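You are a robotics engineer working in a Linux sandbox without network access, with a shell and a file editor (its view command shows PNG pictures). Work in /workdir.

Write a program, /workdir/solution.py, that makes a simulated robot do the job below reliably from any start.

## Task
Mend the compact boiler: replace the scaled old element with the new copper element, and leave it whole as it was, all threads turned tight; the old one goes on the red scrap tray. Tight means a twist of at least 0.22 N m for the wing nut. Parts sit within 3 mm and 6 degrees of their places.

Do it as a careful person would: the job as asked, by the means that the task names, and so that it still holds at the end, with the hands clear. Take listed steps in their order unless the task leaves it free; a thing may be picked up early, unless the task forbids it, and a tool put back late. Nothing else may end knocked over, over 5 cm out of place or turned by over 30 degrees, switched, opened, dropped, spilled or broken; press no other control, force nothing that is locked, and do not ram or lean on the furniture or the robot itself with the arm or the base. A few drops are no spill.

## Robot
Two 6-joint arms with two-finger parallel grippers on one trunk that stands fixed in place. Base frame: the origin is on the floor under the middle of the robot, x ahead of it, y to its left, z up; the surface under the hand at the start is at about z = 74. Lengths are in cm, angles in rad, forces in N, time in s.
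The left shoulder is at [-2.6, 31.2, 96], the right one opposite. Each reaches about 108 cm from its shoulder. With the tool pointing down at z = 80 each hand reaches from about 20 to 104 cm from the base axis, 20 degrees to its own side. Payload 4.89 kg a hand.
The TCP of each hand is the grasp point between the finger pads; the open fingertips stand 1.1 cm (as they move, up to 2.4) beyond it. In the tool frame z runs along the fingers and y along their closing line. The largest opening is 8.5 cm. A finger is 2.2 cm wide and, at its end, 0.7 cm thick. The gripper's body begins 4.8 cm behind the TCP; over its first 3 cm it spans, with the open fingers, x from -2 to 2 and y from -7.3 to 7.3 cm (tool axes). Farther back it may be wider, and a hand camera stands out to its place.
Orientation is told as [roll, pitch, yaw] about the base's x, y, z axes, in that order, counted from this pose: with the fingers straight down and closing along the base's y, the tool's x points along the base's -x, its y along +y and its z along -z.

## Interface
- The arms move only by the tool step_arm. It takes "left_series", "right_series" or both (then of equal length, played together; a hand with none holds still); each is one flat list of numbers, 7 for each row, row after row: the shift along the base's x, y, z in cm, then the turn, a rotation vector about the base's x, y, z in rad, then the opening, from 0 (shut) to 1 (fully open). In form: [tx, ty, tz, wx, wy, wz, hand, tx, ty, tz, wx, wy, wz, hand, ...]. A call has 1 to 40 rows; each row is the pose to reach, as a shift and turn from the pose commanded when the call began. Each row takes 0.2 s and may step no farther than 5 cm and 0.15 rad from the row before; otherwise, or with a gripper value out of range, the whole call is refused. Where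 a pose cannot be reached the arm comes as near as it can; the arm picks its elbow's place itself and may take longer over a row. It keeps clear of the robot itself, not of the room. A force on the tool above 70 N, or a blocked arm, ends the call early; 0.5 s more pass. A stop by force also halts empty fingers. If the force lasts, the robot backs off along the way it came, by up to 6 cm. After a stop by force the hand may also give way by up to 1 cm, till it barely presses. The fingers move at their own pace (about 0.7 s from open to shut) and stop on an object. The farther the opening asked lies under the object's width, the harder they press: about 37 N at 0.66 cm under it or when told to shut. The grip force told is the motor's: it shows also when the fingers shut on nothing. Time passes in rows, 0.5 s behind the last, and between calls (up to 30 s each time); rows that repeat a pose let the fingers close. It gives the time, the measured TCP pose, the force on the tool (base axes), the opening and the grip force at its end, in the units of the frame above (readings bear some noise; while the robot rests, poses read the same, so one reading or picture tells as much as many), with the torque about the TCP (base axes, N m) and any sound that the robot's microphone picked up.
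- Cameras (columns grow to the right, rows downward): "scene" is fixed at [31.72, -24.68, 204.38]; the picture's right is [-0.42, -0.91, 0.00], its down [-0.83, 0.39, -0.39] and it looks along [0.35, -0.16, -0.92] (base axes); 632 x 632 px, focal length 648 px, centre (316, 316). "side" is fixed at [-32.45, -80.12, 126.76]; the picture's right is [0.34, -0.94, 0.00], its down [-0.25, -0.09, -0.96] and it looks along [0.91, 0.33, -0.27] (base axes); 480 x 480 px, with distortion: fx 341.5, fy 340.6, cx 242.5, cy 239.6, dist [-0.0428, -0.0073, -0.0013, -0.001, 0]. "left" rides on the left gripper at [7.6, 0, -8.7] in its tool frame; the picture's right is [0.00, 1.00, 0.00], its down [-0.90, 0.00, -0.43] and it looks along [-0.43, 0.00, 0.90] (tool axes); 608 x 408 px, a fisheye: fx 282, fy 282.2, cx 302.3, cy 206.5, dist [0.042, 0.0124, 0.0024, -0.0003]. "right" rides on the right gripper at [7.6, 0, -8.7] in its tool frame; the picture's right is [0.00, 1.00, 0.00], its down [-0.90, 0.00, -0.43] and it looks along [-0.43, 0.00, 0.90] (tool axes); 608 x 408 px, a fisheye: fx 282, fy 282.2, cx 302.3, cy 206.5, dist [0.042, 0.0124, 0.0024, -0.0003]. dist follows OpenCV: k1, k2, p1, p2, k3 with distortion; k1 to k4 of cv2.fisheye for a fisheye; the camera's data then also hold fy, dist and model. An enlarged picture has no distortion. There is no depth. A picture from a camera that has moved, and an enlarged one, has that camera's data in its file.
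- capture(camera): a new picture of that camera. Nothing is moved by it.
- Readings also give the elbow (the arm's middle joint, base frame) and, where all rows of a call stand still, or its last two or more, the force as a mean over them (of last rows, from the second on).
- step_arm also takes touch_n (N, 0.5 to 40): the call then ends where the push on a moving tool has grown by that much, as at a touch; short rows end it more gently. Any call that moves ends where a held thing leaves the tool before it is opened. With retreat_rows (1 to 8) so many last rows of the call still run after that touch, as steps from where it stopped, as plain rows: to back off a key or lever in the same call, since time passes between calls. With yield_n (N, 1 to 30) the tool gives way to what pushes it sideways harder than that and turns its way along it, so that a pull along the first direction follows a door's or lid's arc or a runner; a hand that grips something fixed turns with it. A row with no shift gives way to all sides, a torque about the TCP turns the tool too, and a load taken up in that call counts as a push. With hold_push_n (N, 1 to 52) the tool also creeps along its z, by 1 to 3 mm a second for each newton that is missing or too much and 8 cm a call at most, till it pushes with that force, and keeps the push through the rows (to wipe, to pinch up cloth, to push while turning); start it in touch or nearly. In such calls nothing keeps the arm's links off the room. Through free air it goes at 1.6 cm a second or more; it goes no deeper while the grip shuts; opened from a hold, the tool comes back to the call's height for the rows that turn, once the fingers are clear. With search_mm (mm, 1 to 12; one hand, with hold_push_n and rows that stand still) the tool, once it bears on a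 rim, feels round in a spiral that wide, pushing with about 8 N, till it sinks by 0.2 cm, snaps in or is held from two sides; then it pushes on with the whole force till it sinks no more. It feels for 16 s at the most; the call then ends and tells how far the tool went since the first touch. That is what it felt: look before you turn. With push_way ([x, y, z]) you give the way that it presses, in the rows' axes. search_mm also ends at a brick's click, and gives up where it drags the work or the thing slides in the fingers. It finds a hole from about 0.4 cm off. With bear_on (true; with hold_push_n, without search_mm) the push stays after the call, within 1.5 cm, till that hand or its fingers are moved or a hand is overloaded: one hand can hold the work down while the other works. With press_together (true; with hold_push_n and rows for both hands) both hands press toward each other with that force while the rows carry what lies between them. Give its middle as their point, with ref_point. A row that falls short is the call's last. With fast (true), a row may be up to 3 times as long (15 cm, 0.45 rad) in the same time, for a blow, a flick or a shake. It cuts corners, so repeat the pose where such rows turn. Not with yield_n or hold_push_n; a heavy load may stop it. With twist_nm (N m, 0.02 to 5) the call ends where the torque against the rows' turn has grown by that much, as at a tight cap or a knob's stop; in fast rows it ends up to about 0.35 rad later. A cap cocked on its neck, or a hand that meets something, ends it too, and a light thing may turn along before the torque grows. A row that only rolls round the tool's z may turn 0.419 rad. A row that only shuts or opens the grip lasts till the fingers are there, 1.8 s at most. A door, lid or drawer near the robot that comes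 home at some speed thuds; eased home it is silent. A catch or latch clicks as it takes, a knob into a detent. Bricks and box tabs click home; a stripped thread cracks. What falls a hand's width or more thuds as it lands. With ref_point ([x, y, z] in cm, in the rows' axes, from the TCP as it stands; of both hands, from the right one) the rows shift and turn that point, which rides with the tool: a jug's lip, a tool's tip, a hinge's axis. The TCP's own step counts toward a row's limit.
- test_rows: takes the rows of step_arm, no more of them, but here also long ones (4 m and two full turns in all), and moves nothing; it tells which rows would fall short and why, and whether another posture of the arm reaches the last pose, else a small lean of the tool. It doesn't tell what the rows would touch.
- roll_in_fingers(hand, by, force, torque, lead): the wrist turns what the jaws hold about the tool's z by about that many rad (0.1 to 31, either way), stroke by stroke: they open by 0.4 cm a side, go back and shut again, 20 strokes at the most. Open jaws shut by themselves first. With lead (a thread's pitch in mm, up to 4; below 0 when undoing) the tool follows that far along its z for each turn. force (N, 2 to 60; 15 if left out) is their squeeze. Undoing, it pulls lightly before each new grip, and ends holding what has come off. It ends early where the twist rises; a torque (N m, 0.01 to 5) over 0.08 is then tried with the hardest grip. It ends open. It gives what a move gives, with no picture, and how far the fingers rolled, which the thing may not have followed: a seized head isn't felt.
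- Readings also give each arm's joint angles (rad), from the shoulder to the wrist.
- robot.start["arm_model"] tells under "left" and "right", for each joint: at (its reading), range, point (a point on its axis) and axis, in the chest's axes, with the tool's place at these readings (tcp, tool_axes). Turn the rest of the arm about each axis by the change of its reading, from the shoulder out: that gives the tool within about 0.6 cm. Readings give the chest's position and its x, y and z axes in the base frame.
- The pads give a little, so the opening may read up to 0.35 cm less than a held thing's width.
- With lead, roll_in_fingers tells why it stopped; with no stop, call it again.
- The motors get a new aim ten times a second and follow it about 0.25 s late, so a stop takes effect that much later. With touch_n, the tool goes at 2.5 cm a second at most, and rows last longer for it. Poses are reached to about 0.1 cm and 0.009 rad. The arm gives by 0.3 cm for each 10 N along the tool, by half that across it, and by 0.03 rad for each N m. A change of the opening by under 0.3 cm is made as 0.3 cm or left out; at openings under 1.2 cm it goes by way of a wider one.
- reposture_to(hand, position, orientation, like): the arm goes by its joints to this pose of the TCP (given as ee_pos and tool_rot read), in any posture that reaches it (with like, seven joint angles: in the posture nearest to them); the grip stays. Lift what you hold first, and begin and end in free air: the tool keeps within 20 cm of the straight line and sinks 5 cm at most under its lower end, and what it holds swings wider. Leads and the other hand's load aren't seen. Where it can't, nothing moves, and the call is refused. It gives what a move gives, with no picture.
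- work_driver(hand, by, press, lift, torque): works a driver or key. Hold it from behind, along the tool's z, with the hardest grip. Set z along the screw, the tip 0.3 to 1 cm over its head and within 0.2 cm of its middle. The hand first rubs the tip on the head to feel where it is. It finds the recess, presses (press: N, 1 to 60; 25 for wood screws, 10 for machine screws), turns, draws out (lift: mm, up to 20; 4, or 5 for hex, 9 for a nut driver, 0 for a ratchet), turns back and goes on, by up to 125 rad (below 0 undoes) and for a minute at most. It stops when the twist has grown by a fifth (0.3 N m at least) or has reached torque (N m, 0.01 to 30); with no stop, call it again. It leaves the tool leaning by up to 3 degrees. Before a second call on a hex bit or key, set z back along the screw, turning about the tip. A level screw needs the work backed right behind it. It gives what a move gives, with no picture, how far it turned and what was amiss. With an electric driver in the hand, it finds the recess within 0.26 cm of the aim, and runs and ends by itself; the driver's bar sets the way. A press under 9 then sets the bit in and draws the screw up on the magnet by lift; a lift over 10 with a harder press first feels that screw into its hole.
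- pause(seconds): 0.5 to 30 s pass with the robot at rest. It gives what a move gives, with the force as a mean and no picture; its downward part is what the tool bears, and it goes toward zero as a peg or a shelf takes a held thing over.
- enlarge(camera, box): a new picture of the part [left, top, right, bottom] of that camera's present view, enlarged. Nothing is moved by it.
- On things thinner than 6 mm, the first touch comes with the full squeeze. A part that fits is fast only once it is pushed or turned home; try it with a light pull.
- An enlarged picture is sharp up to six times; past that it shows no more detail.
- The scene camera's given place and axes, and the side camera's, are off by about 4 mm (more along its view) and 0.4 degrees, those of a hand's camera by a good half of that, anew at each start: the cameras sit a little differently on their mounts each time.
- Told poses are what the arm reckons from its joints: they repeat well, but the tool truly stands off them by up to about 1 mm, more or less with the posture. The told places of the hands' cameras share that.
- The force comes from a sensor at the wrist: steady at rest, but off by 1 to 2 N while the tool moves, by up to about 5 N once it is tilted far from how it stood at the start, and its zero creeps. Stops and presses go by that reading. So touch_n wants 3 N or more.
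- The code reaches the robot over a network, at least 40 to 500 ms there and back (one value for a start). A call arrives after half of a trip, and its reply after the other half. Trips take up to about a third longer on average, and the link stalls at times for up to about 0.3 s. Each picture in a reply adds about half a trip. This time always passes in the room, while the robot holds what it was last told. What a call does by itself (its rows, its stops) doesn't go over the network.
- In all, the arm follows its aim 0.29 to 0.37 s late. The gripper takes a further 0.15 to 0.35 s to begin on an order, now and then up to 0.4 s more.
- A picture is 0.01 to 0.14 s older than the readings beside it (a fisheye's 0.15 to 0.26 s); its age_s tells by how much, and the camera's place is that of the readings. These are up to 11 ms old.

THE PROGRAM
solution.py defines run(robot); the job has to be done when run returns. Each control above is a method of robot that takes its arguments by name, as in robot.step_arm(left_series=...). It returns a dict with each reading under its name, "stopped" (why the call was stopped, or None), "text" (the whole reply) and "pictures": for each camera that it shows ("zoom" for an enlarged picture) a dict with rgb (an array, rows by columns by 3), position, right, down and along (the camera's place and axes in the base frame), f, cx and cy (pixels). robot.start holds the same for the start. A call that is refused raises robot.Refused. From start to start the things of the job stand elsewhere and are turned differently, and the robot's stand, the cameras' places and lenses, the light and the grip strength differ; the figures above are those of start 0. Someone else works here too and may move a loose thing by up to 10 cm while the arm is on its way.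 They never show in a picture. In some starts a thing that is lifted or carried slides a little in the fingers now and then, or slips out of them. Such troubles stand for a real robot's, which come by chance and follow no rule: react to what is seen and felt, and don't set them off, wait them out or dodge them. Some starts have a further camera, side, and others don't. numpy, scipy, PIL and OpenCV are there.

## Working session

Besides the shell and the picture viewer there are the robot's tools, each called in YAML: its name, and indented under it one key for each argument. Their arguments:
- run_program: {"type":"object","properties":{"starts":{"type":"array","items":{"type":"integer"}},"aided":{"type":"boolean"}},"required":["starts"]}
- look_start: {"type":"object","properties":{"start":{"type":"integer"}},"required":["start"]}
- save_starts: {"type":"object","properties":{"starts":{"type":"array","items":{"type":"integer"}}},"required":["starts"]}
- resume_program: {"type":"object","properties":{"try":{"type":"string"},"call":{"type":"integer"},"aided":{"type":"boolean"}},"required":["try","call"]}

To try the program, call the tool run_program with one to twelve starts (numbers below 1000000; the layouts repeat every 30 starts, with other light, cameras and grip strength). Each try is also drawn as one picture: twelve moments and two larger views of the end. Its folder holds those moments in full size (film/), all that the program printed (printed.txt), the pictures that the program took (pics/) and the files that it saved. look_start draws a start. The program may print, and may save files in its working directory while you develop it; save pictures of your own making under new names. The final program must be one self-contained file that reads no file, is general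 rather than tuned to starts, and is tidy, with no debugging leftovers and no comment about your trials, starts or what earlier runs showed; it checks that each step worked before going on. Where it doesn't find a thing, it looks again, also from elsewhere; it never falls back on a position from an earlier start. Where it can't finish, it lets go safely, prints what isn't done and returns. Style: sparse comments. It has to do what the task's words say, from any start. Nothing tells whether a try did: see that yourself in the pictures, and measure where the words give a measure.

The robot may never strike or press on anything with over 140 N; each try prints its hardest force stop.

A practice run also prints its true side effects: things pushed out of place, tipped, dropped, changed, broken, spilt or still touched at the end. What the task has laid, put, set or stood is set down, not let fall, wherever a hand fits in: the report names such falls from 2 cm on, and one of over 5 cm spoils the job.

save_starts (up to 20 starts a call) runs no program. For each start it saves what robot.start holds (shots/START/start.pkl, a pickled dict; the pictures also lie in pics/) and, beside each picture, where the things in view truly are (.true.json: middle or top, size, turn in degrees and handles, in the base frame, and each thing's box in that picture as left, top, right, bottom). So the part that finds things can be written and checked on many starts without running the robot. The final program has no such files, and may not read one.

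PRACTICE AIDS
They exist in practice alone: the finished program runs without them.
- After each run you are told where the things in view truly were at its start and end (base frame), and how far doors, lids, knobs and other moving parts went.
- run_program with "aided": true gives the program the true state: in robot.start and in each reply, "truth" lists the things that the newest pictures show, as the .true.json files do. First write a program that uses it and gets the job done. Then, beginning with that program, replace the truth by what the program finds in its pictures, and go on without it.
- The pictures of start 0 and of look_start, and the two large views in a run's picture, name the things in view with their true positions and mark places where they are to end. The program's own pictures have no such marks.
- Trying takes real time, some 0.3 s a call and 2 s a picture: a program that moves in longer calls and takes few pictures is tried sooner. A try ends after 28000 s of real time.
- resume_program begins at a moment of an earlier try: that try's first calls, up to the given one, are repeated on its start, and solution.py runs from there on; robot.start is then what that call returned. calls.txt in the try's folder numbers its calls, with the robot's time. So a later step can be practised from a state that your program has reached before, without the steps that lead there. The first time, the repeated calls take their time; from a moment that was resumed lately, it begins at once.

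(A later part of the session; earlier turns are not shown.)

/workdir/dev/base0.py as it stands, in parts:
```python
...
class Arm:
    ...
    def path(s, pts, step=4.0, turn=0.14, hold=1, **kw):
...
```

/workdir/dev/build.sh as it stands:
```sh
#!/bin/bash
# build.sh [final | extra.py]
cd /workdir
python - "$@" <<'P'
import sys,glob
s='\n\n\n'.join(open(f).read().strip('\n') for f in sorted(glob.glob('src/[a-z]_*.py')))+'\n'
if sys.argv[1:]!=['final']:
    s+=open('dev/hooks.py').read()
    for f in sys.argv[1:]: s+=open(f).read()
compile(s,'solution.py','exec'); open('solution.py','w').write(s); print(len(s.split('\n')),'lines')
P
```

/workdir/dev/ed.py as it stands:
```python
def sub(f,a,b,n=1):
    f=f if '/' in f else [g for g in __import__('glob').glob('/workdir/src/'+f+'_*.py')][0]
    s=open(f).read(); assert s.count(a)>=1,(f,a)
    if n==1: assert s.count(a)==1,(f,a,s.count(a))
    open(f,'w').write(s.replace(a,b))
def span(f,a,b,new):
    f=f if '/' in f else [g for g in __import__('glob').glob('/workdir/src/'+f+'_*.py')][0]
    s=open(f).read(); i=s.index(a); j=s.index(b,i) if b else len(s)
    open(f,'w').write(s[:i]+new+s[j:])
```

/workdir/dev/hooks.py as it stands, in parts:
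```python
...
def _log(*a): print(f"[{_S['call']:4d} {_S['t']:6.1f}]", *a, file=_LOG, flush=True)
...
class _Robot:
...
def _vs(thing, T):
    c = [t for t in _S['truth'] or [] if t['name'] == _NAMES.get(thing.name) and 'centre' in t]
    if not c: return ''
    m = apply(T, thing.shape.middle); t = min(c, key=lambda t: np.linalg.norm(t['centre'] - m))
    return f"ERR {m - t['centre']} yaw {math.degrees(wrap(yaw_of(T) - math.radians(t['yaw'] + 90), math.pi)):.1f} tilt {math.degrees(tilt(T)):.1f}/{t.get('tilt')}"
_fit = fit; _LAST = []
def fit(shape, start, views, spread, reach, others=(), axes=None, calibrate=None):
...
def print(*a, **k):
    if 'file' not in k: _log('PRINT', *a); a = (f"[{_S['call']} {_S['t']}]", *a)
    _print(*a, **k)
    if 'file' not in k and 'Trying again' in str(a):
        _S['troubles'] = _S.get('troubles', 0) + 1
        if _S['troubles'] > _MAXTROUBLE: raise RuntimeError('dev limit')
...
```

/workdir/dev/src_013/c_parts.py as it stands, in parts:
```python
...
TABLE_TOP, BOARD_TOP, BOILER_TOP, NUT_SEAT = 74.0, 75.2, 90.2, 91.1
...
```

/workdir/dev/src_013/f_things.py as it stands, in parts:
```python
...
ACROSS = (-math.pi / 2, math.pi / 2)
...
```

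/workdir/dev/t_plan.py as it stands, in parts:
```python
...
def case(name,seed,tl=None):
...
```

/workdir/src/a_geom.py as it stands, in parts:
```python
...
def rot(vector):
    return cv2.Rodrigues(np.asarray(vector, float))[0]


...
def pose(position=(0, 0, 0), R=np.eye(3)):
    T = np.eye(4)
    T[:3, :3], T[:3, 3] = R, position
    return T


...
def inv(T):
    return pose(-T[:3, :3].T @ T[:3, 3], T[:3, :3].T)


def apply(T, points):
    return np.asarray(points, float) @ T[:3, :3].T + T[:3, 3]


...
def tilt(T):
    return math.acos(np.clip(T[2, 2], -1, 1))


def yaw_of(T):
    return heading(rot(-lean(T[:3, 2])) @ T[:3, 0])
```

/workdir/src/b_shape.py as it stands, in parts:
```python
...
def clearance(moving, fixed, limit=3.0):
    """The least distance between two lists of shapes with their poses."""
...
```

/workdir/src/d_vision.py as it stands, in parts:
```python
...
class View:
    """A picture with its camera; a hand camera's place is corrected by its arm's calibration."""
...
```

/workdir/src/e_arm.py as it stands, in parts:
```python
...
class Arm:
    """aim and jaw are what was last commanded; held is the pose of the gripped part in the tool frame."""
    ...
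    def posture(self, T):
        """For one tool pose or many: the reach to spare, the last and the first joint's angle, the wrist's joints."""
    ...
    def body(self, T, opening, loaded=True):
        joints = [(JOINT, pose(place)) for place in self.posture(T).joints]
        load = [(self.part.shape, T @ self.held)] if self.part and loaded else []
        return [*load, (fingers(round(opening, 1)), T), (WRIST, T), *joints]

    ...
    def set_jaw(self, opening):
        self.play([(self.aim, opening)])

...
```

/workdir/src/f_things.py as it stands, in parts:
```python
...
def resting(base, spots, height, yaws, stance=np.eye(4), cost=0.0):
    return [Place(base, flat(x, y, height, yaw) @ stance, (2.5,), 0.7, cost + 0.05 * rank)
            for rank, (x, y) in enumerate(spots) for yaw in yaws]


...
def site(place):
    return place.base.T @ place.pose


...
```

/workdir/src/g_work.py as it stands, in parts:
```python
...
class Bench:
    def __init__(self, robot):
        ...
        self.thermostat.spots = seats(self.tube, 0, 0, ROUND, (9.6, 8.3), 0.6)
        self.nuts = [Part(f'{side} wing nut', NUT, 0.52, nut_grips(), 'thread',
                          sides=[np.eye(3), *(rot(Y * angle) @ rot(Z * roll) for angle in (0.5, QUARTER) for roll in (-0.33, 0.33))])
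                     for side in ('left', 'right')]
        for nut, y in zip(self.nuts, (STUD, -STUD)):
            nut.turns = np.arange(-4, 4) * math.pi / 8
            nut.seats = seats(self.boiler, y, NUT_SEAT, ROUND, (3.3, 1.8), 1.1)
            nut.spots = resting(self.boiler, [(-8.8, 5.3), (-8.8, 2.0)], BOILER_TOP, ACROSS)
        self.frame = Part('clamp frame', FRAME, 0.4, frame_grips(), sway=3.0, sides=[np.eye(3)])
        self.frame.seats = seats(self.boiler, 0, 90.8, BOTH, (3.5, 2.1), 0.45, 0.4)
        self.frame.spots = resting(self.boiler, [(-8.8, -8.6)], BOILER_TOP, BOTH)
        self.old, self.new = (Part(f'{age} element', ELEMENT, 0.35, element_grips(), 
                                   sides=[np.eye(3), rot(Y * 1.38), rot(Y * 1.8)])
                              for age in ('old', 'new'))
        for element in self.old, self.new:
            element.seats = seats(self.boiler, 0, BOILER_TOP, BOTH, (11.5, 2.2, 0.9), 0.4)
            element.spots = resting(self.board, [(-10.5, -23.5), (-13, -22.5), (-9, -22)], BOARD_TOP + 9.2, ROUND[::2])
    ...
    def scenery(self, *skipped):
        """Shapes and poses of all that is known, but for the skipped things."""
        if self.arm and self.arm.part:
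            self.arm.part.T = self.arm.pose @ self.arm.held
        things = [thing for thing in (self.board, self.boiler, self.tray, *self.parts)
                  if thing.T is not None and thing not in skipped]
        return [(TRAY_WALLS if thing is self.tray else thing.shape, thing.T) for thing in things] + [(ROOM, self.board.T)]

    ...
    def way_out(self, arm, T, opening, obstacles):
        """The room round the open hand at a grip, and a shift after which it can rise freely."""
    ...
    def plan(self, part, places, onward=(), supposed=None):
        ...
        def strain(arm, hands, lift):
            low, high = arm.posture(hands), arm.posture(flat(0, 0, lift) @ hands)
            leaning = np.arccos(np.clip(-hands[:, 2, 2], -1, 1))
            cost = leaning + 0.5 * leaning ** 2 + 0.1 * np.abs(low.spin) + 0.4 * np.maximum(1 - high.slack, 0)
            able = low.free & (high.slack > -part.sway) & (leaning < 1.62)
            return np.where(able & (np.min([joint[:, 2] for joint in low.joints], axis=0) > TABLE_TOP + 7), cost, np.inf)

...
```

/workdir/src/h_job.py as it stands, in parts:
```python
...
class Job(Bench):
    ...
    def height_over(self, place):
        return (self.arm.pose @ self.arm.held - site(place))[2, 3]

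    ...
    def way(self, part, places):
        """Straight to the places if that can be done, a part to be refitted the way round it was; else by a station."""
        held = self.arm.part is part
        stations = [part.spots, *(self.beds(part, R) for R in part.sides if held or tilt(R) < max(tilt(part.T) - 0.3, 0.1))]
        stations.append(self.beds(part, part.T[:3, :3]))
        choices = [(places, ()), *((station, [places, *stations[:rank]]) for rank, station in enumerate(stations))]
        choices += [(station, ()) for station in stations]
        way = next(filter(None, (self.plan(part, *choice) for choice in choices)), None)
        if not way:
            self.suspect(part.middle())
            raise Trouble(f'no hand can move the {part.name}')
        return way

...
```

```bash
cd /workdir && PYTHONPATH=dev python - <<'P'
from ed import *
sub('h','choices += [(station, ()) for station in stations]','choices += [(station, ()) for station in (stations if held else stations[:-1])]')
P
cat > /tmp/d2.py <<'P'
import sys; sys.path.insert(0,'dev')
from t_plan import *
import mock; mock.VERB=True
j=case('clamp frame',3); part=j.frame
beds=j.beds(part,rot(Y*math.pi)); part.T=site(beds[3]); print(inv(j.boiler.T)@part.T)
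for arm in j.arms:
  for g in part.grips:
    T=part.T@g.pose; l=math.acos(np.clip(-T[2,2],-1,1)); p=arm.posture(T)
    if 1.5<l<1.62:
        print(arm.side,(inv(j.boiler.T)@T)[:3,3],p.free,'spin %.2f lean %.2f slack %.1f'%(p.spin,l,p.slack),[round(x[2]) for x in p.joints],'self %.2f'%clearance(arm.body(T,g.opening,False),[(part.shape,part.T)],.8),'oth %.2f'%clearance(arm.body(T,g.opening,False),j.scenery(part),.8),'out %.2f'%j.way_out(arm,T,g.opening,j.scenery())[0])
P
python /tmp/d2.py
```

```text
   clamp frame     left  pick lean 0.00 spin -0.80 slack  2.3 | put (-8.8,-8.6) tilt 0.0 lean 0.00 spin -1.10 slack  9.5 w 5.6
clamp frame seed 3 layout 12 at [ -8.2 -22.5] z 75 tilt 0.0 moves 1: ok cpu 0
[[ -0.    -1.     0.   -10.5 ]
 [ -1.     0.     0.    -8.3 ]
 [ -0.     0.    -1.    91.58]
 [  0.     0.     0.     1.  ]]
left [-4.588 -8.3   90.88 ] False spin -3.14 lean 1.57 slack -20.0 [91, 101, 101] self 0.70 oth -1.52 out -1.00
left [-7.412 -8.3   90.88 ] False spin 3.14 lean 1.57 slack 21.4 [91, 81, 81] self -1.17 oth -0.83 out -1.00
left [-7.412 -8.3   90.88 ] True spin -0.00 lean 1.57 slack 21.4 [91, 81, 81] self -1.17 oth -0.83 out -1.00
left [-4.588 -8.3   90.88 ] True spin 0.00 lean 1.57 slack -20.0 [91, 101, 101] self 0.70 oth -1.52 out -1.00
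left [-9.088 -8.3   90.88 ] False spin -3.14 lean 1.57 slack -15.9 [91, 101, 101] self -0.88 oth -1.68 out -1.00
left [-11.912  -8.3    90.88 ] False spin 3.14 lean 1.57 slack 24.4 [91, 81, 81] self -0.88 oth -0.33 out -1.00
left [-11.912  -8.3    90.88 ] True spin -0.00 lean 1.57 slack 24.4 [91, 81, 81] self -0.88 oth -0.33 out -1.00
left [-9.088 -8.3   90.88 ] True spin 0.00 lean 1.57 slack -15.9 [91, 101, 101] self -0.88 oth -1.68 out -1.00
left [-13.588  -8.3    90.88 ] False spin -3.14 lean 1.57 slack -11.9 [91, 101, 101] self -1.17 oth -1.52 out -1.00
left [-16.412  -8.3    90.88 ] False spin 3.14 lean 1.57 slack 27.3 [91, 81, 81] self 0.70 oth 0.80 out 0.70
left [-16.412  -8.3    90.88 ] True spin -0.00 lean 1.57 slack 27.3 [91, 81, 81] self 0.70 oth 0.80 out 0.70
left [-13.588  -8.3    90.88 ] True spin 0.00 lean 1.57 slack -11.9 [91, 101, 101] self -1.17 oth -1.52 out -1.00
right [-4.588 -8.3   90.88 ] False spin -3.14 lean 1.57 slack -23.4 [91, 101, 101] self 0.70 oth -1.52 out -1.00
right [-7.412 -8.3   90.88 ] False spin 3.14 lean 1.57 slack 19.4 [91, 81, 81] self -1.17 oth -0.83 out -1.00
right [-7.412 -8.3   90.88 ] True spin -0.00 lean 1.57 slack 19.4 [91, 81, 81] self -1.17 oth -0.83 out -1.00
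right [-4.588 -8.3   90.88 ] True spin 0.00 lean 1.57 slack -23.4 [91, 101, 101] self 0.70 oth -1.52 out -1.00
right [-9.088 -8.3   90.88 ] False spin -3.14 lean 1.57 slack -19.2 [91, 101, 101] self -0.88 oth -1.68 out -1.00
right [-11.912  -8.3    90.88 ] False spin 3.14 lean 1.57 slack 22.7 [91, 81, 81] self -0.88 oth -0.33 out -1.00
right [-11.912  -8.3    90.88 ] True spin -0.00 lean 1.57 slack 22.7 [91, 81, 81] self -0.88 oth -0.33 out -1.00
right [-9.088 -8.3   90.88 ] True spin 0.00 lean 1.57 slack -19.2 [91, 101, 101] self -0.88 oth -1.68 out -1.00
right [-13.588  -8.3    90.88 ] False spin -3.14 lean 1.57 slack -15.1 [91, 101, 101] self -1.17 oth -1.52 out -1.00
right [-16.412  -8.3    90.88 ] False spin 3.14 lean 1.57 slack 25.8 [91, 81, 81] self 0.70 oth 0.80 out 0.70
right [-16.412  -8.3    90.88 ] True spin -0.00 lean 1.57 slack 25.8 [91, 81, 81] self 0.70 oth 0.80 out 0.70
right [-13.588  -8.3    90.88 ] True spin 0.00 lean 1.57 slack -15.1 [91, 101, 101] self -1.17 oth -1.52 out -1.00
```

```bash
cd /workdir && PYTHONPATH=dev python - <<'P'
from ed import *
sub('g','> TABLE_TOP + 7)','> TABLE_TOP + 5)')
sub('g','sway=3.0, sides=[np.eye(3)])','sway=3.0, sides=[np.eye(3), rot(Y * 0.3)])')
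span('dev/hooks.py','_fit = fit; _LAST = []',None,'''_fit = fit; _LAST = []; _PICS = {}
def _names(): return {id(v): k for k, v in globals().items() if isinstance(v, Shape)}
def _vrec(v): return dict(call=v.lens.get('call'), tool=v.tool, width=v.width, mount=v.arm.mount.copy() if v.arm else None, lens=v.lens)
def fit(shape, start, views, spread, reach, others=(), axes=None, calibrate=None):
    T, seen = _fit(shape, start, views, spread, reach, others, axes, calibrate)
    names = _names()
    _LAST.append(dict(shape=names[id(shape)], start=start, T=T, seen=seen, spread=spread, reach=reach, axes=axes, others=[(names[id(s)], P) for s, P in others], views=[_vrec(v) for v in views]))
    return T, seen
_vinit = View.__init__
def _vi(s, picture, arm=None): _vinit(s, picture, arm); s.width = arm.width if arm else None
View.__init__ = _vi
_OUT = open('fits.pkl', 'wb')
def _keep(r, kind, thing, job):
    r = dict(r, kind=kind, name=thing.name, truth=_S['truth'], call=_S['call'], board=job.board.T)
    r['views'] = [dict(v, lens=dict(v['lens'], rgb=cv2.imencode('.png', np.asarray(v['lens']['rgb']))[1] if kind in ('scan', 'measure') else None)) for v in r['views']]
    pickle.dump(r, _OUT); _OUT.flush()
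def _wrap(name, who):
    f = getattr(Job, name)
    def g(s, *a, **k):
        del _LAST[:]; thing = who(s, *a)
        try: return f(s, *a, **k)
        finally:
            if _LAST:
                r = _LAST[-1] if name == 'calibrate' else max(_LAST, key=lambda r: r['seen']); _keep(r, name, thing, s)
                L = inv(s.board.T) @ r['T']; d = (r['T'] - _LAST[0]['start'])[:3, 3]
                _log(f"{name} {thing.name}: seen {r['seen']:.2f} at {L[:3,3]} yaw {math.degrees(yaw_of(L)):.1f} moved {d} {_vs(thing, r['T'])}", np.r_[s.arm.mount[:3], 100 * s.arm.mount[3:]] if name == 'calibrate' else '')
            else: _log(name, thing.name, 'hidden')
            del _LAST[:]
    setattr(Job, name, g)
_wrap('check', lambda s, t, *a: t); _wrap('check_grip', lambda s: s.arm.part); _wrap('calibrate', lambda s: s.boiler)
_matches = Job.matches
def _m(s, thing, starts, views, *a):
    del _LAST[:]; t = time.process_time(); finds = _matches(s, thing, starts, views, *a); kind = 'scan' if len(views) == 1 else 'measure'
    if finds: _keep(dict(_LAST[0], T=finds[0][0], seen=finds[0][1]), kind, thing, s)
    _log(kind, thing.name, f'cpu {time.process_time() - t:.0f}', ' | '.join(f"{x:.2f} {apply(inv(s.board.T) @ T, thing.shape.middle)} t{tilt(T):.2f}" for T, x in finds[:4]), _vs(thing, finds[0][0]) if finds else '')
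    del _LAST[:]; return finds
Job.matches = _m
def _say(name):
    f = getattr(Job, name)
    def g(s, *a, **k):
        _log('>>', name, *[x.name if isinstance(x, Thing) else (x.base.name, x.pose[:3, 3], round(tilt(x.pose), 2)) if isinstance(x, Place) else (x.width, x.cost) if isinstance(x, Grip) else '' for x in a])
        r = f(s, *a, **k)
        if name == 'lower': _log('<<', name, r, 'height', round(s.height_over(a[0]), 2), _vs(s.arm.part, s.arm.pose @ s.arm.held))
        return r
    setattr(Job, name, g)
for _n in ('pick', 'put', 'lower', 'press', 'unscrew', 'tighten', 'locate', 'let_go', 'shove'):
    if hasattr(Job, _n): _say(_n)
_jinit = Job.__init__
def _ji(s, robot): _S['job'] = s; _jinit(s, robot)
Job.__init__ = _ji
_print = print
class _Limit(Exception): pass
def print(*a, **k):
    if 'file' not in k: _log('PRINT', *a); a = (f"[{_S['call']} {_S['t']}]", *a)
    _print(*a, **k)
    if 'file' not in k and 'Trying again' in str(a):
        _S['troubles'] = _S.get('troubles', 0) + 1 + 2 * ('not found' in str(a))
        if _S['troubles'] > _MAXTROUBLE: raise _Limit()
_MAXTROUBLE = 8
_run = run
def run(robot):
    try: _run(_Robot(robot))
    except _Limit: _print('dev limit')
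    except Exception: _print(traceback.format_exc()[-900:])
''')
P
cat > dev/x_drop.py <<'P'

_RNG = []; _DROPS = collections.Counter()
_travel, _play = Job.travel, Arm.play
def _t(s, goal, *a):
    if not _RNG: _RNG.append(np.random.default_rng(int(abs(s.robot.start['left_ee_pos'][0]) * 100) + _SEED))
    s.arm.inject = bool(s.arm.part) and _DROPS[s.arm.part.name] > 0
    try: _travel(s, goal, *a)
    finally: s.arm.inject = False
def _p(s, rows, **k):
    if not getattr(s, 'inject', False): return _play(s, rows, **k)
    s.inject = False; _DROPS[s.part.name] -= 1; cut = int(_RNG[0].integers(0, max(1, len(rows) - 5))); _S['troubles'] = -1
    _log('INJECT', s.part.name, cut, len(rows))
    _play(s, rows[:cut] + [(T, min(8.5, s.width + 1.0)) for T, _ in (rows + rows[-1:] * 4)[cut:cut + 4]]); s.set_jaw(0)
Job.travel, Arm.play = _t, _p
def _drop(name, n=1): _DROPS[name] += n
_SEED = 0
P
cat > dev/x2.py <<'P'

def _steps(self):
    yield 'survey', self.survey
    yield 'cover', self.remove, self.cover
    yield 'cal', self.calibrate
    yield 'tube', self.free_tube
    yield 'd', _drop, 'thermostat'
    yield 'thermo out', self.remove, self.thermostat
    yield 'd', _drop, 'left wing nut'
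    yield 'nut', self.remove, self.nuts[0]
    for k in range(2):
        yield 'd', _drop, 'left wing nut'
        yield 'nut', self.bring, self.nuts[0], resting(self.boiler, [(-8.8, -6 + 10 * k)], BOILER_TOP, ACROSS)
    yield 'd', _drop, 'thermostat'
    yield 'thermo in', self.refit, self.thermostat
    yield 'away', self.withdraw
Job.steps=_steps
P
dev/build.sh dev/x_drop.py dev/x2.py
```

```text
1656 lines
```

run_program:
  starts: [0]
  aided: true

```text
start 0: the program ran to its end; ended at 1183 s after 422 calls; force stops 0; side effects: sh stat on the floor; picture: runs/014_start0/film.png
truly, at the start (base frame, cm): new copper element middle [73.3, -59.2, 81.2], turned -171.0 degrees; service cover middle [80.9, -31.1, 93.6], turned -125.0 degrees; red scrap tray top [95.9, -9.3, 75.6], turned -125.0 degrees
truly, at the end (base frame, cm): 
[46 109.5] Trying again: the thermostat slipped out of the fingers.
[113 322.3] Trying again: the left wing nut slipped out of the fingers.
[145 389.0] Trying again: the left wing nut slipped out of the fingers.
[177 456.0] Trying again: the left wing nut slipped out of the fingers.
[210 529.1] Trying again: the thermostat slipped out of the fingers.
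[250 651.9] Trying again: no hand can move the thermostat.
[301 808.1] Trying again: the thermostat is not where it was.
[308 819.4] Trying again: the fingers missed the thermostat.
[334 897.1] Trying again: the fingers missed the thermostat.
[348 939.0] Trying again: no hand can move the thermostat.
[381 1047.7] Trying again: the thermostat is not where it was.
[394 1085.7] Trying again: no hand can move the thermostat.
[407 1128.3] Trying again: no hand can move the thermostat.
[420 1169.3] Stopped: no hand can move the thermostat. Not done: thermo in; away.
```

```bash
cd /workdir; grep -v "n=" runs/014_start0/log.txt | cut -c1-260 | sed -n 1,150p
```

```text
[   9   20.3] calibrate boiler: seen 0.39 at [0. 0. 0.] yaw 0.0 moved [-0.44 -0.3   0.  ] ERR [-0.91  0.64  0.3 ] yaw 0.5 tilt 0.0/0 [-0.38 -0.21  0.   -1.27  0.7   0.02]
[   9   20.3] >> locate new element
[  11   25.8] scan new element cpu 5 0.63 [  9.57 -27.72  81.32] t0.03 | 0.63 [  9.57 -27.72  81.32] t0.03 | 0.63 [  9.57 -27.72  81.32] t0.03 | 0.63 [  9.56 -27.72  81.32] t0.03 ERR [-0.08 -0.2   0.12] yaw -0.3 tilt 1.5/1
[  15   43.1] measure new element cpu 4 0.53 [  9.52 -27.66  81.4 ] t0.04 | 0.53 [  9.52 -27.66  81.4 ] t0.04 | 0.52 [  9.52 -27.65  81.4 ] t0.04 | 0.52 [  9.52 -27.65  81.4 ] t0.04 ERR [-0.08 -0.12  0.2 ] yaw -0.1 tilt 2.3/1
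[  15   43.1] >> pick cover (2.6, 0.0)
[  17   52.5] check cover: seen 0.45 at [ 0.06 -0.09 89.4 ] yaw 0.2 moved [-0.   -0.11  0.  ] ERR [ 0.13 -0.14 -0.02] yaw 0.7 tilt 0.0/0 
[  23   62.5] >> put ('board', array([-16. ,  24. ,  75.2]), 0.0)
[  23   62.5] >> lower ('board', array([-16. ,  24. ,  75.2]), 0.0)
[  25   67.3] check_grip cover: seen 0.52 at [-15.54  24.16  77.78] yaw -0.1 moved [ 0.4  -0.12  0.11] ERR [ 0.26 -0.16  0.15] yaw 0.4 tilt 2.1/1 
[  27   70.7] << lower True height 0.32 ERR [ 0.24 -0.1   0.1 ] yaw 0.3 tilt 0.1/2
[  30   74.4] check cover: seen 0.40 at [-16.12  23.92  75.2 ] yaw 0.4 moved [-0.15  0.02  0.  ] ERR [ 0.19 -0.18 -0.03] yaw -0.1 tilt 0.0/0 
[  36   88.5] calibrate boiler: seen 0.73 at [-0.05 -0.05  0.  ] yaw -0.2 moved [-0.07 -0.01  0.  ] ERR [-0.99  0.63  0.3 ] yaw 0.4 tilt 0.0/0 [-0.17  0.14  0.19 -0.31 -0.2  -0.04]
[  36   88.5] >> pick thermostat (4.0, 0.0)
[  38   94.3] check thermostat: seen 0.67 at [-0.03 -0.03 93.25] yaw -2.9 moved [0.03 0.   0.  ] ERR [ 0.09 -0.04  0.08] yaw -2.4 tilt 0.0/0 
[  44  104.8] >> put ('tube', array([0., 0., 0.]), 0.0)
[  44  104.8] >> lower ('tube', array([0., 0., 0.]), 0.0)
[  44  104.8] INJECT thermostat 9 20
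[  46  109.5] PRINT Trying again: the thermostat slipped out of the fingers.
[  48  113.4] >> locate thermostat
[  50  117.7] scan thermostat cpu 2 0.76 [ -2.94 -27.65  77.22] t1.59 | 0.73 [ -4.1  -27.6   78.48] t1.72 | 0.50 [-18.9  -38.29  77.02] t1.66 | 0.47 [ -3.03 -25.38  77.33] t1.74 ERR [ 0.16 -0.05  0.02] yaw -4.8 tilt 90.8/90
[  54  129.9] measure thermostat cpu 2 0.61 [ -3.13 -27.74  77.27] t1.57 | 0.58 [ -3.16 -27.74  77.34] t1.58 | 0.58 [ -3.15 -27.74  77.33] t1.58 | 0.42 [ -2.2  -26.22  75.79] t1.67 ERR [-0.05 -0.02  0.07] yaw -3.0 tilt 90.1/90
[  54  129.9] >> pick thermostat (1.97, 0.8)
[  56  139.0] check thermostat: seen 0.78 at [ -3.   -30.71  77.2 ] yaw -27.5 moved [ 0.1  -0.08  0.  ] ERR [ 0.04 -0.09 -0.  ] yaw 62.0 tilt 90.1/90 
[  61  146.6] >> put ('board', array([-12.  , -48.9 ,  75.94]), 1.36)
[  61  146.6] >> lower ('board', array([-12.  , -48.9 ,  75.94]), 1.36)
[  63  150.9] check_grip thermostat: seen 0.78 at [-12.04 -48.85  78.58] yaw -26.4 moved [0.02 0.03 0.17] ERR [ 0.03 -0.11  0.  ] yaw 4.1 tilt 78.8/80 
[  65  154.4] << lower True height 0.09 ERR [ 0.04 -0.09  0.01] yaw -0.6 tilt 77.9/79
[  67  158.1] >> locate thermostat
[  69  161.1] scan thermostat cpu 2 0.69 [-11.99 -46.32  76.28] t1.53 | 0.69 [-11.9  -46.34  76.07] t1.53 | 0.59 [-12.23 -43.46  76.11] t1.26 | 0.53 [ -5.7  -34.15  78.55] t1.86 ERR [-0.08 -0.02  0.28] yaw 4.6 tilt 87.6/90
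[  73  172.7] measure thermostat cpu 2 0.72 [-11.91 -46.34  76.05] t1.56 | 0.72 [-11.91 -46.34  76.05] t1.56 | 0.72 [-11.91 -46.34  76.05] t1.56 | 0.72 [-11.91 -46.34  76.06] t1.56 ERR [-0.02 -0.09  0.05] yaw -3.0 tilt 89.3/90
[  73  172.7] >> pick thermostat (4.0, 0.0)
[  75  183.8] check thermostat: seen 0.85 at [-11.8  -49.39  75.99] yaw -28.4 moved [-0.04 -0.08  0.  ] ERR [-0.06 -0.16 -0.04] yaw 59.1 tilt 89.3/90 
[  80  192.0] >> put ('tube', array([0., 0., 0.]), 0.0)
[  80  192.0] >> lower ('tube', array([0., 0., 0.]), 0.0)
[  82  199.0] check_grip thermostat: seen 0.79 at [-10.09 -33.16  93.24] yaw 59.9 moved [ 0.11 -0.09  0.03] ERR [ 0.05 -0.02  0.17] yaw -18.5 tilt 0.5/1 
[  83  199.0] check tube: seen 0.90 at [-10.31 -33.02  83.6 ] yaw 3.0 moved [-0.04  0.13  0.  ]  
[  86  205.9] << lower True height 0.13 ERR [ 0.05 -0.09  0.16] yaw -18.7 tilt 0.2/0
[  89  209.6] check thermostat: seen 0.63 at [-10.14 -33.    83.6 ] yaw 58.6 moved [ 0.13 -0.09  0.  ] ERR [ 0.19 -0.18  0.03] yaw -19.9 tilt 0.0/0 
[  89  209.6] >> unscrew left wing nut
[  91  215.1] check left wing nut: seen 0.84 at [-0.03  7.7  91.1 ] yaw -0.3 moved [-0.03 -0.04  0.  ] ERR [ 0.07 -0.06 -0.05] yaw 0.2 tilt 0.0/0 
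[ 111  317.9] >> put ('boiler', array([-8.8,  5.3, 90.2]), 0.0)
[ 111  317.9] >> lower ('boiler', array([-8.8,  5.3, 90.2]), 0.0)
[ 111  317.9] INJECT left wing nut 7 13
[ 113  322.3] PRINT Trying again: the left wing nut slipped out of the fingers.
[ 115  326.0] >> locate left wing nut
[ 117  329.3] scan left wing nut cpu 1 0.69 [-6.53  5.92 91.22] t0.01 | 0.59 [-18.87  12.99  75.77] t1.54 | 0.44 [-3.2   2.45 91.4 ] t2.67 | 0.17 [-10.49  18.5   76.9 ] t2.57 ERR [0.01 0.05 0.02] yaw -0.5 tilt 0.8/0
[ 121  349.8] measure left wing nut cpu 2 0.88 [-6.54  5.84 91.38] t0.00 | 0.88 [-6.54  5.84 91.38] t0.00 | 0.88 [-6.54  5.84 91.38] t0.00 | 0.88 [-6.54  5.84 91.38] t0.00 ERR [-0.05 -0.01  0.18] yaw -0.8 tilt 0.1/0
[ 121  349.8] >> pick left wing nut (1.47, 0.0)
[ 123  358.1] check left wing nut: seen 0.83 at [-6.47  5.84 90.2 ] yaw 103.1 moved [ 0.06 -0.05  0.  ] ERR [ 0.01 -0.06  0.06] yaw -0.4 tilt 0.0/0 
[ 128  366.1] >> put ('boiler', array([-8.8,  5.3, 90.2]), 0.0)
[ 128  366.1] >> lower ('boiler', array([-8.8,  5.3, 90.2]), 0.0)
[ 130  368.2] check_grip left wing nut: seen 0.80 at [-8.89  5.27 92.63] yaw 89.5 moved [-0.05  0.02 -0.03] ERR [ 0.08 -0.05 -0.01] yaw 0.0 tilt 0.6/0 
[ 131  368.2] check boiler: seen 0.64 at [-0.   -0.15  0.  ] yaw -0.3 moved [-0.01 -0.11  0.  ] ERR [-1.    0.52  0.3 ] yaw 0.2 tilt 0.0/0 
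[ 133  371.8] << lower True height 0.02 ERR [ 0.06 -0.07  0.08] yaw 0.0 tilt 0.1/0
[ 136  375.3] check left wing nut: seen 0.81 at [-8.79  5.22 90.2 ] yaw 89.6 moved [-0.02  0.02  0.  ] ERR [ 0.04 -0.05  0.06] yaw 0.1 tilt 0.0/0 
[ 136  375.3] >> pick left wing nut (1.47, 0.0)
[ 138  377.8] check left wing nut: seen 0.80 at [-8.75  5.2  90.2 ] yaw 89.7 moved [ 0.02 -0.04  0.  ] ERR [ 0.06 -0.09  0.06] yaw 0.2 tilt 0.0/0 
[ 143  385.6] >> put ('boiler', array([-8.8, -6. , 90.2]), 0.0)
[ 143  385.6] >> lower ('boiler', array([-8.8, -6. , 90.2]), 0.0)
[ 143  385.6] INJECT left wing nut 1 9
[ 145  389.0] PRINT Trying again: the left wing nut slipped out of the fingers.
[ 147  392.9] >> locate left wing nut
[ 149  396.4] scan left wing nut cpu 2 0.76 [-8.83  5.24 91.26] t0.02 | 0.76 [-8.84  5.22 91.29] t0.02 | 0.76 [-8.82  5.25 91.25] t0.02 | 0.74 [-8.8   5.28 91.2 ] t0.01 ERR [0.03 0.09 0.06] yaw -0.2 tilt 1.3/0
[ 153  416.1] measure left wing nut cpu 1 0.76 [-8.85  5.16 91.27] t0.01 | 0.76 [-8.85  5.16 91.27] t0.01 | 0.76 [-8.85  5.16 91.27] t0.01 | 0.76 [-8.85  5.16 91.27] t0.01 ERR [-0.04  0.04  0.07] yaw 0.0 tilt 0.4/0
[ 153  416.1] >> pick left wing nut (1.47, 0.0)
[ 155  424.7] check left wing nut: seen 0.81 at [-8.82  5.16 90.2 ] yaw 89.2 moved [ 0.03 -0.02  0.  ] ERR [-0.02  0.02  0.06] yaw -0.3 tilt 0.0/0 
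[ 160  432.4] >> put ('boiler', array([-8.8, -6. , 90.2]), 0.0)
[ 160  432.4] >> lower ('boiler', array([-8.8, -6. , 90.2]), 0.0)
[ 162  434.9] check_grip left wing nut: seen 0.84 at [-8.76 -6.1  92.75] yaw 90.2 moved [ 0.05 -0.06  0.08] ERR [0.06 0.   0.01] yaw -0.3 tilt 0.1/0 
[ 163  434.9] check boiler: seen 0.64 at [0.07 0.02 0.  ] yaw 0.3 moved [0.15 0.1  0.  ] ERR [-0.85  0.62  0.3 ] yaw 0.9 tilt 0.0/0 
[ 165  438.7] << lower True height 0.03 ERR [ 0.02 -0.04  0.09] yaw -0.3 tilt 0.1/0
[ 168  442.2] check left wing nut: seen 0.87 at [-8.67 -5.98 90.2 ] yaw 90.2 moved [-0.02 -0.01  0.  ] ERR [-0.   -0.04  0.05] yaw -0.3 tilt 0.0/0 
[ 168  442.2] >> pick left wing nut (1.47, 0.0)
[ 170  444.6] check left wing nut: seen 0.86 at [-8.63 -5.98 90.2 ] yaw 90.2 moved [ 0.04 -0.03  0.  ] ERR [ 0.04 -0.07  0.05] yaw -0.3 tilt 0.0/0 
[ 175  452.5] >> put ('boiler', array([-8.8,  4. , 90.2]), 0.0)
[ 175  452.5] >> lower ('boiler', array([-8.8,  4. , 90.2]), 0.0)
[ 175  452.5] INJECT left wing nut 1 9
[ 177  456.0] PRINT Trying again: the left wing nut slipped out of the fingers.
[ 179  459.9] >> locate left wing nut
[ 181  463.2] scan left wing nut cpu 1 0.79 [-8.69 -5.99 91.25] t0.02 | 0.71 [-8.72 -5.99 91.31] t0.12 | 0.64 [-8.55 -5.91 90.75] t2.75 | 0.63 [-8.77 -5.99 91.39] t0.64 ERR [ 0.08 -0.04  0.05] yaw 0.4 tilt 1.2/0
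[ 185  482.5] measure left wing nut cpu 2 0.85 [-8.7  -6.   91.29] t0.00 | 0.85 [-8.7  -6.   91.29] t0.00 | 0.85 [-8.7  -6.   91.29] t0.00 | 0.85 [-8.7  -6.   91.29] t0.00 ERR [ 0.07 -0.05  0.09] yaw 0.1 tilt 0.2/0
[ 185  482.5] >> pick left wing nut (1.47, 0.0)
[ 187  490.7] check left wing nut: seen 0.87 at [-8.7  -6.03 90.2 ] yaw -88.3 moved [-0.03 -0.03  0.  ] ERR [ 0.04 -0.07  0.06] yaw 0.2 tilt 0.0/0 
[ 192  498.6] >> put ('boiler', array([-8.8,  4. , 90.2]), 0.0)
[ 192  498.6] >> lower ('boiler', array([-8.8,  4. , 90.2]), 0.0)
[ 194  501.1] check_grip left wing nut: seen 0.81 at [-8.83  3.93 92.81] yaw -90.4 moved [-0.05  0.02  0.06] ERR [0.08 0.01 0.06] yaw 0.1 tilt 0.3/1 
[ 195  501.1] check boiler: seen 0.64 at [-0.01 -0.14  0.  ] yaw -0.3 moved [-0.16 -0.09  0.  ] ERR [-1.    0.53  0.3 ] yaw 0.2 tilt 0.0/0 
[ 197  504.9] << lower True height 0.05 ERR [ 0.01 -0.08  0.  ] yaw -0.3 tilt 0.4/0
[ 200  508.6] check left wing nut: seen 0.82 at [-8.74  3.89 90.2 ] yaw -89.8 moved [0.02 0.01 0.  ] ERR [ 0.03 -0.08  0.05] yaw -0.3 tilt 0.0/0 
[ 200  508.6] >> pick thermostat (4.0, 0.0)
[ 202  514.3] check thermostat: seen 0.62 at [-10.33 -32.92  83.6 ] yaw 62.7 moved [-0.11  0.18  0.  ] ERR [ 0.08 -0.01  0.03] yaw -15.7 tilt 0.0/0 
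[ 208  524.2] >> put ('old element', array([0.  , 0.  , 3.05]), 0.0)
[ 208  524.2] >> lower ('old element', array([0.  , 0.  , 3.05]), 0.0)
[ 208  524.2] INJECT thermostat 9 20
[ 210  529.1] PRINT Trying again: the thermostat slipped out of the fingers.
[ 212  532.8] >> locate thermostat
[ 214  535.9] scan thermostat cpu 2 0.48 [ 13.83 -13.69  76.46] t1.40 | 0.48 [-7.05 -6.8  97.12] t2.35 | 0.47 [ -2.84 -10.34  94.  ] t2.51 | 0.43 [  2.49 -22.48  78.16] t1.06 
[ 218  548.5] measure thermostat cpu 2 0.22 [  9.94 -12.91  75.1 ] t1.13 | 0.20 [ 11.21 -12.94  76.74] t1.17 | 0.18 [ 14.56 -12.16  75.85] t1.08 | 0.15 [ 14.72 -15.61  73.05] t1.33 
[ 220  559.2] scan thermostat cpu 2 0.84 [  0.66 -13.06  78.3 ] t1.05 | 0.68 [  5.47 -21.33  77.76] t0.82 | 0.61 [  1.45 -17.34  80.14] t2.61 | 0.61 [  2.07 -17.31  80.23] t2.58 
[ 224  572.1] measure thermostat cpu 1 0.21 [  2.01 -12.36  74.62] t2.62 | 0.21 [ -1.16 -12.34  75.46] t2.59 | 0.19 [  3.27 -12.16  73.63] t2.77 | 0.17 [  2.47 -11.26  76.34] t2.71 
[ 226  576.2] scan thermostat cpu 2 0.49 [ 4.07 -6.85 94.44] t2.49 | 0.47 [-16.24 -11.83  77.14] t1.17 | 0.47 [-16.68 -11.59  76.47] t1.15 | 0.43 [-3.93 -4.86 93.09] t1.83 
[ 230  590.2] measure thermostat cpu 2 0.31 [ 6.59 -5.55 89.16] t0.99 | 0.26 [ 3.41 -5.2  94.83] t1.28 | 0.23 [ 2.67 -5.07 92.12] t1.65 | 0.23 [ 2.91 -3.99 92.26] t1.94 
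[ 232  596.1] scan thermostat cpu 2 0.45 [-8.69 -3.11 94.43] t1.91 | 0.44 [-8.54 -2.78 94.26] t1.93 | 0.41 [-0.71 -6.76 92.94] t1.94 | 0.38 [-4.89 -1.82 92.46] t1.94 
[ 236  607.6] measure thermostat cpu 2 0.27 [-8.67 -3.6  90.69] t1.41 | 0.21 [-6.99 -5.   96.48] t0.85 | 0.21 [-8.58 -4.23 94.99] t1.38 | 0.21 [-8.7  -2.78 95.99] t0.26 
[ 238  613.9] scan thermostat cpu 2 0.55 [-5.65 -8.98 89.69] t1.79 | 0.51 [ 2.42 -4.43 94.55] t2.86 | 0.51 [  6.14 -26.57  80.66] t2.79 | 0.37 [  8.76 -25.54  79.51] t2.30 
[ 242  625.5] measure thermostat cpu 2 0.41 [-4.48 -9.58 87.64] t1.84 | 0.37 [-4.4  -9.58 87.67] t1.84 | 0.25 [-5.62 -6.41 91.32] t2.28 | 0.21 [-6.72 -7.14 89.58] t2.51 
[ 244  632.1] scan thermostat cpu 2 0.34 [  2.2  -27.78  76.41] t1.78 | 0.32 [  2.31 -30.71  89.37] t2.37 | 0.32 [ -0.26 -31.65  87.81] t2.06 | 0.26 [-17.78 -33.04  76.2 ] t1.67 
[ 246  639.5] scan thermostat cpu 2 0.50 [-17.58  10.02  75.79] t1.23 | 0.41 [-9.74 31.11 79.36] t2.25 | 0.40 [ 3.28 12.83 78.19] t1.13 | 0.38 [-10.81  18.96  80.17] t2.51 
[ 250  651.9] measure thermostat cpu 2 0.61 [-17.62  10.14  74.67] t1.57 | 0.57 [-17.62  10.22  74.67] t1.57 | 0.39 [-17.62  11.72  74.67] t1.57 | 0.29 [-17.61   9.99  74.74] t1.25 
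[ 250  651.9] PRINT Trying again: no hand can move the thermostat.
[ 251  657.5] >> locate cover
[ 253  661.1] scan cover cpu 3 0.70 [-16.52  24.02  77.42] t3.10 | 0.70 [-16.52  24.02  77.42] t3.10 | 0.70 [-16.52  24.02  77.42] t3.10 | 0.70 [-16.52  24.02  77.42] t3.10 
[ 257  673.5] measure cover cpu 2 0.63 [-16.33  23.93  79.4 ] t0.01 | 0.44 [-16.4   24.21  77.26] t3.06 | 0.44 [-16.4   24.21  77.26] t3.06 | 0.44 [-16.4   24.21  77.26] t3.06 
[ 257  673.5] >> locate thermostat
[ 259  680.5] scan thermostat cpu 2 0.66 [-9.69 12.9  81.44] t2.78 | 0.64 [-12.66  16.84  77.54] t1.51 | 0.61 [-12.6   16.85  77.54] t1.50 | 0.60 [-8.16 14.38 80.61] t3.13 
[ 263  690.9] measure thermostat cpu 2 0.30 [-7.72 11.74 77.38] t1.68 | 0.29 [-7.04 11.96 78.01] t2.17 | 0.28 [-7.72 11.61 77.69] t2.15 | 0.27 [-6.88 12.64 78.32] t1.52 
[ 265  696.1] scan thermostat cpu 2 0.74 [-8.16 18.18 82.5 ] t2.11 | 0.52 [-10.49  17.68  80.  ] t1.41 | 0.50 [-9.55 17.28 78.34] t1.42 | 0.49 [-6.   11.99 79.59] t2.04 
[ 269  706.8] measure thermostat cpu 2 0.42 [-7.78 17.89 81.02] t1.89 | 0.41 [-5.55 17.67 76.2 ] t1.48 | 0.36 [-10.24  20.34  78.03] t1.84 | 0.34 [-11.51  18.13  81.84] t1.59 
[ 271  712.1] scan thermostat cpu 2 0.80 [-14.95  20.43  78.85] t1.72 | 0.73 [-7.29 16.39 78.03] t1.42 | 0.72 [-7.53 16.82 76.79] t1.41 | 0.63 [-10.15  19.02  78.49] t1.91 
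[ 275  724.1] measure thermostat cpu 1 0.29 [-14.49  19.4   80.47] t1.85 | 0.20 [-14.34  22.92  81.35] t1.86 | 0.20 [-16.32  19.72  82.09] t2.03 | 0.18 [-10.85  18.79  76.53] t2.05 
[ 277  731.3] scan thermostat cpu 2 0.52 [-10.89  20.25  79.71] t2.12 | 0.51 [-17.59  10.05  75.73] t1.23 | 0.50 [-10.5   17.64  79.81] t2.56 | 0.49 [-10.86  24.29  80.29] t2.56 
[ 281  741.9] measure thermostat cpu 2 0.47 [-10.51  21.84  77.71] t2.80 | 0.29 [-9.56 18.59 79.79] t2.21 | 0.29 [-9.18 21.58 81.37] t1.33 | 0.27 [-9.61 19.77 80.29] t1.12 
[ 283  750.9] scan thermostat cpu 2 0.44 [-8.64 -3.11 94.36] t1.91 | 0.42 [-0.66 -6.77 92.91] t1.95 | 0.39 [-0.72 -1.82 93.14] t2.47 | 0.39 [-10.22 -15.82  76.42] t1.39 
[ 287  762.2] measure thermostat cpu 2 0.22 [-8.55 -4.19 94.97] t1.39 | 0.21 [-7.77 -1.44 96.69] t1.02 | 0.21 [-8.63 -3.68 90.68] t1.43 | 0.20 [-8.52 -3.33 94.91] t2.06 
[ 289  769.3] scan thermostat cpu 2 0.58 [-0.97 35.3  78.82] t1.80 | 0.50 [-8.18 34.74 79.77] t2.59 | 0.48 [-4.44 34.91 79.48] t2.58 | 0.46 [-3.77 34.56 80.04] t2.58 
[ 293  781.1] measure thermostat cpu 2 0.30 [ 2.65 34.89 78.38] t1.60 | 0.26 [-0.97 34.85 78.4 ] t1.60 | 0.20 [ 0.37 35.54 76.38] t2.23 | 0.19 [-3.85 35.54 76.41] t2.22 
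[ 295  788.1] scan thermostat cpu 2 0.55 [ 4.39 16.37 79.38] t1.36 | 0.54 [ 7.96 12.69 76.37] t1.20 | 0.49 [ 6.13 20.15 78.88] t1.98 | 0.46 [ 7.67 12.14 77.55] t1.22 
[ 299  799.0] measure thermostat cpu 2 0.48 [ 7.33 17.13 77.83] t2.82 | 0.44 [ 2.71 17.35 77.06] t2.86 | 0.37 [ 5.38 17.62 76.14] t2.85 | 0.37 [ 7.21 16.38 80.61] t2.67 
[ 299  799.0] >> pick thermostat (0.6, 1.2)
[ 301  808.1] check thermostat: seen 0.66 at [ 9.85 17.96 75.01] yaw -42.7 moved [ 1.71 -1.13  0.  ]  
[ 301  808.1] PRINT Trying again: the thermostat is not where it was.
[ 302  810.7] >> pick thermostat (0.6, 1.2)
[ 304  814.4] check thermostat: seen 0.49 at [10.06 17.95 75.01] yaw -52.9 moved [ 0.17 -0.13  0.  ]  
[ 308  819.4] PRINT Trying again: the fingers missed the thermostat.
[ 310  823.2] >> locate thermostat
[ 312  828.5] scan thermostat cpu 2 0.57 [ 9.57 19.26 78.52] t1.92 | 0.56 [-7.13 19.16 78.96] t1.91 | 0.53 [ 8.79 18.14 81.6 ] t1.92 | 0.47 [ 4.5  21.28 78.66] t1.90 
[ 316  838.4] measure thermostat cpu 2 0.36 [ 9.73 22.58 76.51] t2.00 | 0.35 [10.13 19.48 78.44] t1.57 | 0.33 [ 9.82 22.31 76.93] t1.91 | 0.30 [ 7.59 16.94 78.8 ] t1.74 
[ 318  848.3] scan thermostat cpu 2 0.61 [-7.1  18.04 77.49] t1.31 | 0.43 [-6.47 18.2  79.83] t1.31 | 0.41 [ 7.52 13.05 79.66] t1.74 | 0.34 [ 8.92 19.28 77.09] t1.31 
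[ 322  862.3] measure thermostat cpu 2 0.35 [-10.2   19.21  77.02] t1.83 | 0.31 [-9.05 19.85 79.66] t1.73 | 0.31 [-8.99 18.25 80.23] t1.86 | 0.30 [-7.56 17.69 76.05] t1.22 
[ 324  868.0] scan thermostat cpu 2 0.59 [-6.71 17.73 81.53] t1.87 | 0.54 [-6.34 18.46 79.12] t1.86 | 0.54 [-5.15 18.5  78.93] t1.85 | 0.54 [-3.17 17.71 81.52] t1.85 
[ 328  882.3] measure thermostat cpu 2 0.53 [-6.99 17.81 78.38] t1.30 | 0.46 [-5.43 17.72 76.01] t1.54 | 0.28 [-9.42 18.78 81.76] t1.59 | 0.28 [-5.21 17.91 77.75] t1.79 
[ 328  882.3] >> pick thermostat (0.6, 0.8200000000000001)
[ 330  892.0] check thermostat: seen 0.54 at [-9.91 17.87 79.16] yaw -174.5 moved [-0.03  0.07  0.  ]  
[ 334  897.1] PRINT Trying again: the fingers missed the thermostat.
[ 336  900.8] >> locate thermostat
[ 338  905.2] scan thermostat cpu 2 0.63 [ 7.33 20.13 78.56] t1.85 | 0.62 [-6.54 16.64 79.53] t1.53 | 0.59 [-4.41 12.49 75.77] t1.35 | 0.59 [-5.67 12.29 76.24] t1.36 
[ 342  915.8] measure thermostat cpu 2 0.36 [ 6.4  17.78 75.65] t1.99 | 0.34 [ 7.33 17.02 78.52] t1.69 | 0.33 [ 7.32 17.01 78.56] t1.70 | 0.31 [ 7.2  17.32 77.18] t1.65 
[ 344  925.8] scan thermostat cpu 2 0.55 [-10.11  20.67  77.55] t1.56 | 0.50 [-10.58  30.5   76.58] t1.36 | 0.49 [-10.7   18.16  78.81] t1.07 | 0.44 [-10.75  19.4   79.2 ] t1.75 
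[ 348  939.0] measure thermostat cpu 1 0.43 [-11.01  17.53  76.04] t1.97 | 0.33 [-10.6   18.8   77.52] t1.75 | 0.30 [-9.17 18.52 80.39] t1.84 | 0.27 [-9.96 20.72 79.09] t1.31 
[ 348  939.0] PRINT Trying again: no hand can move the thermostat.
```

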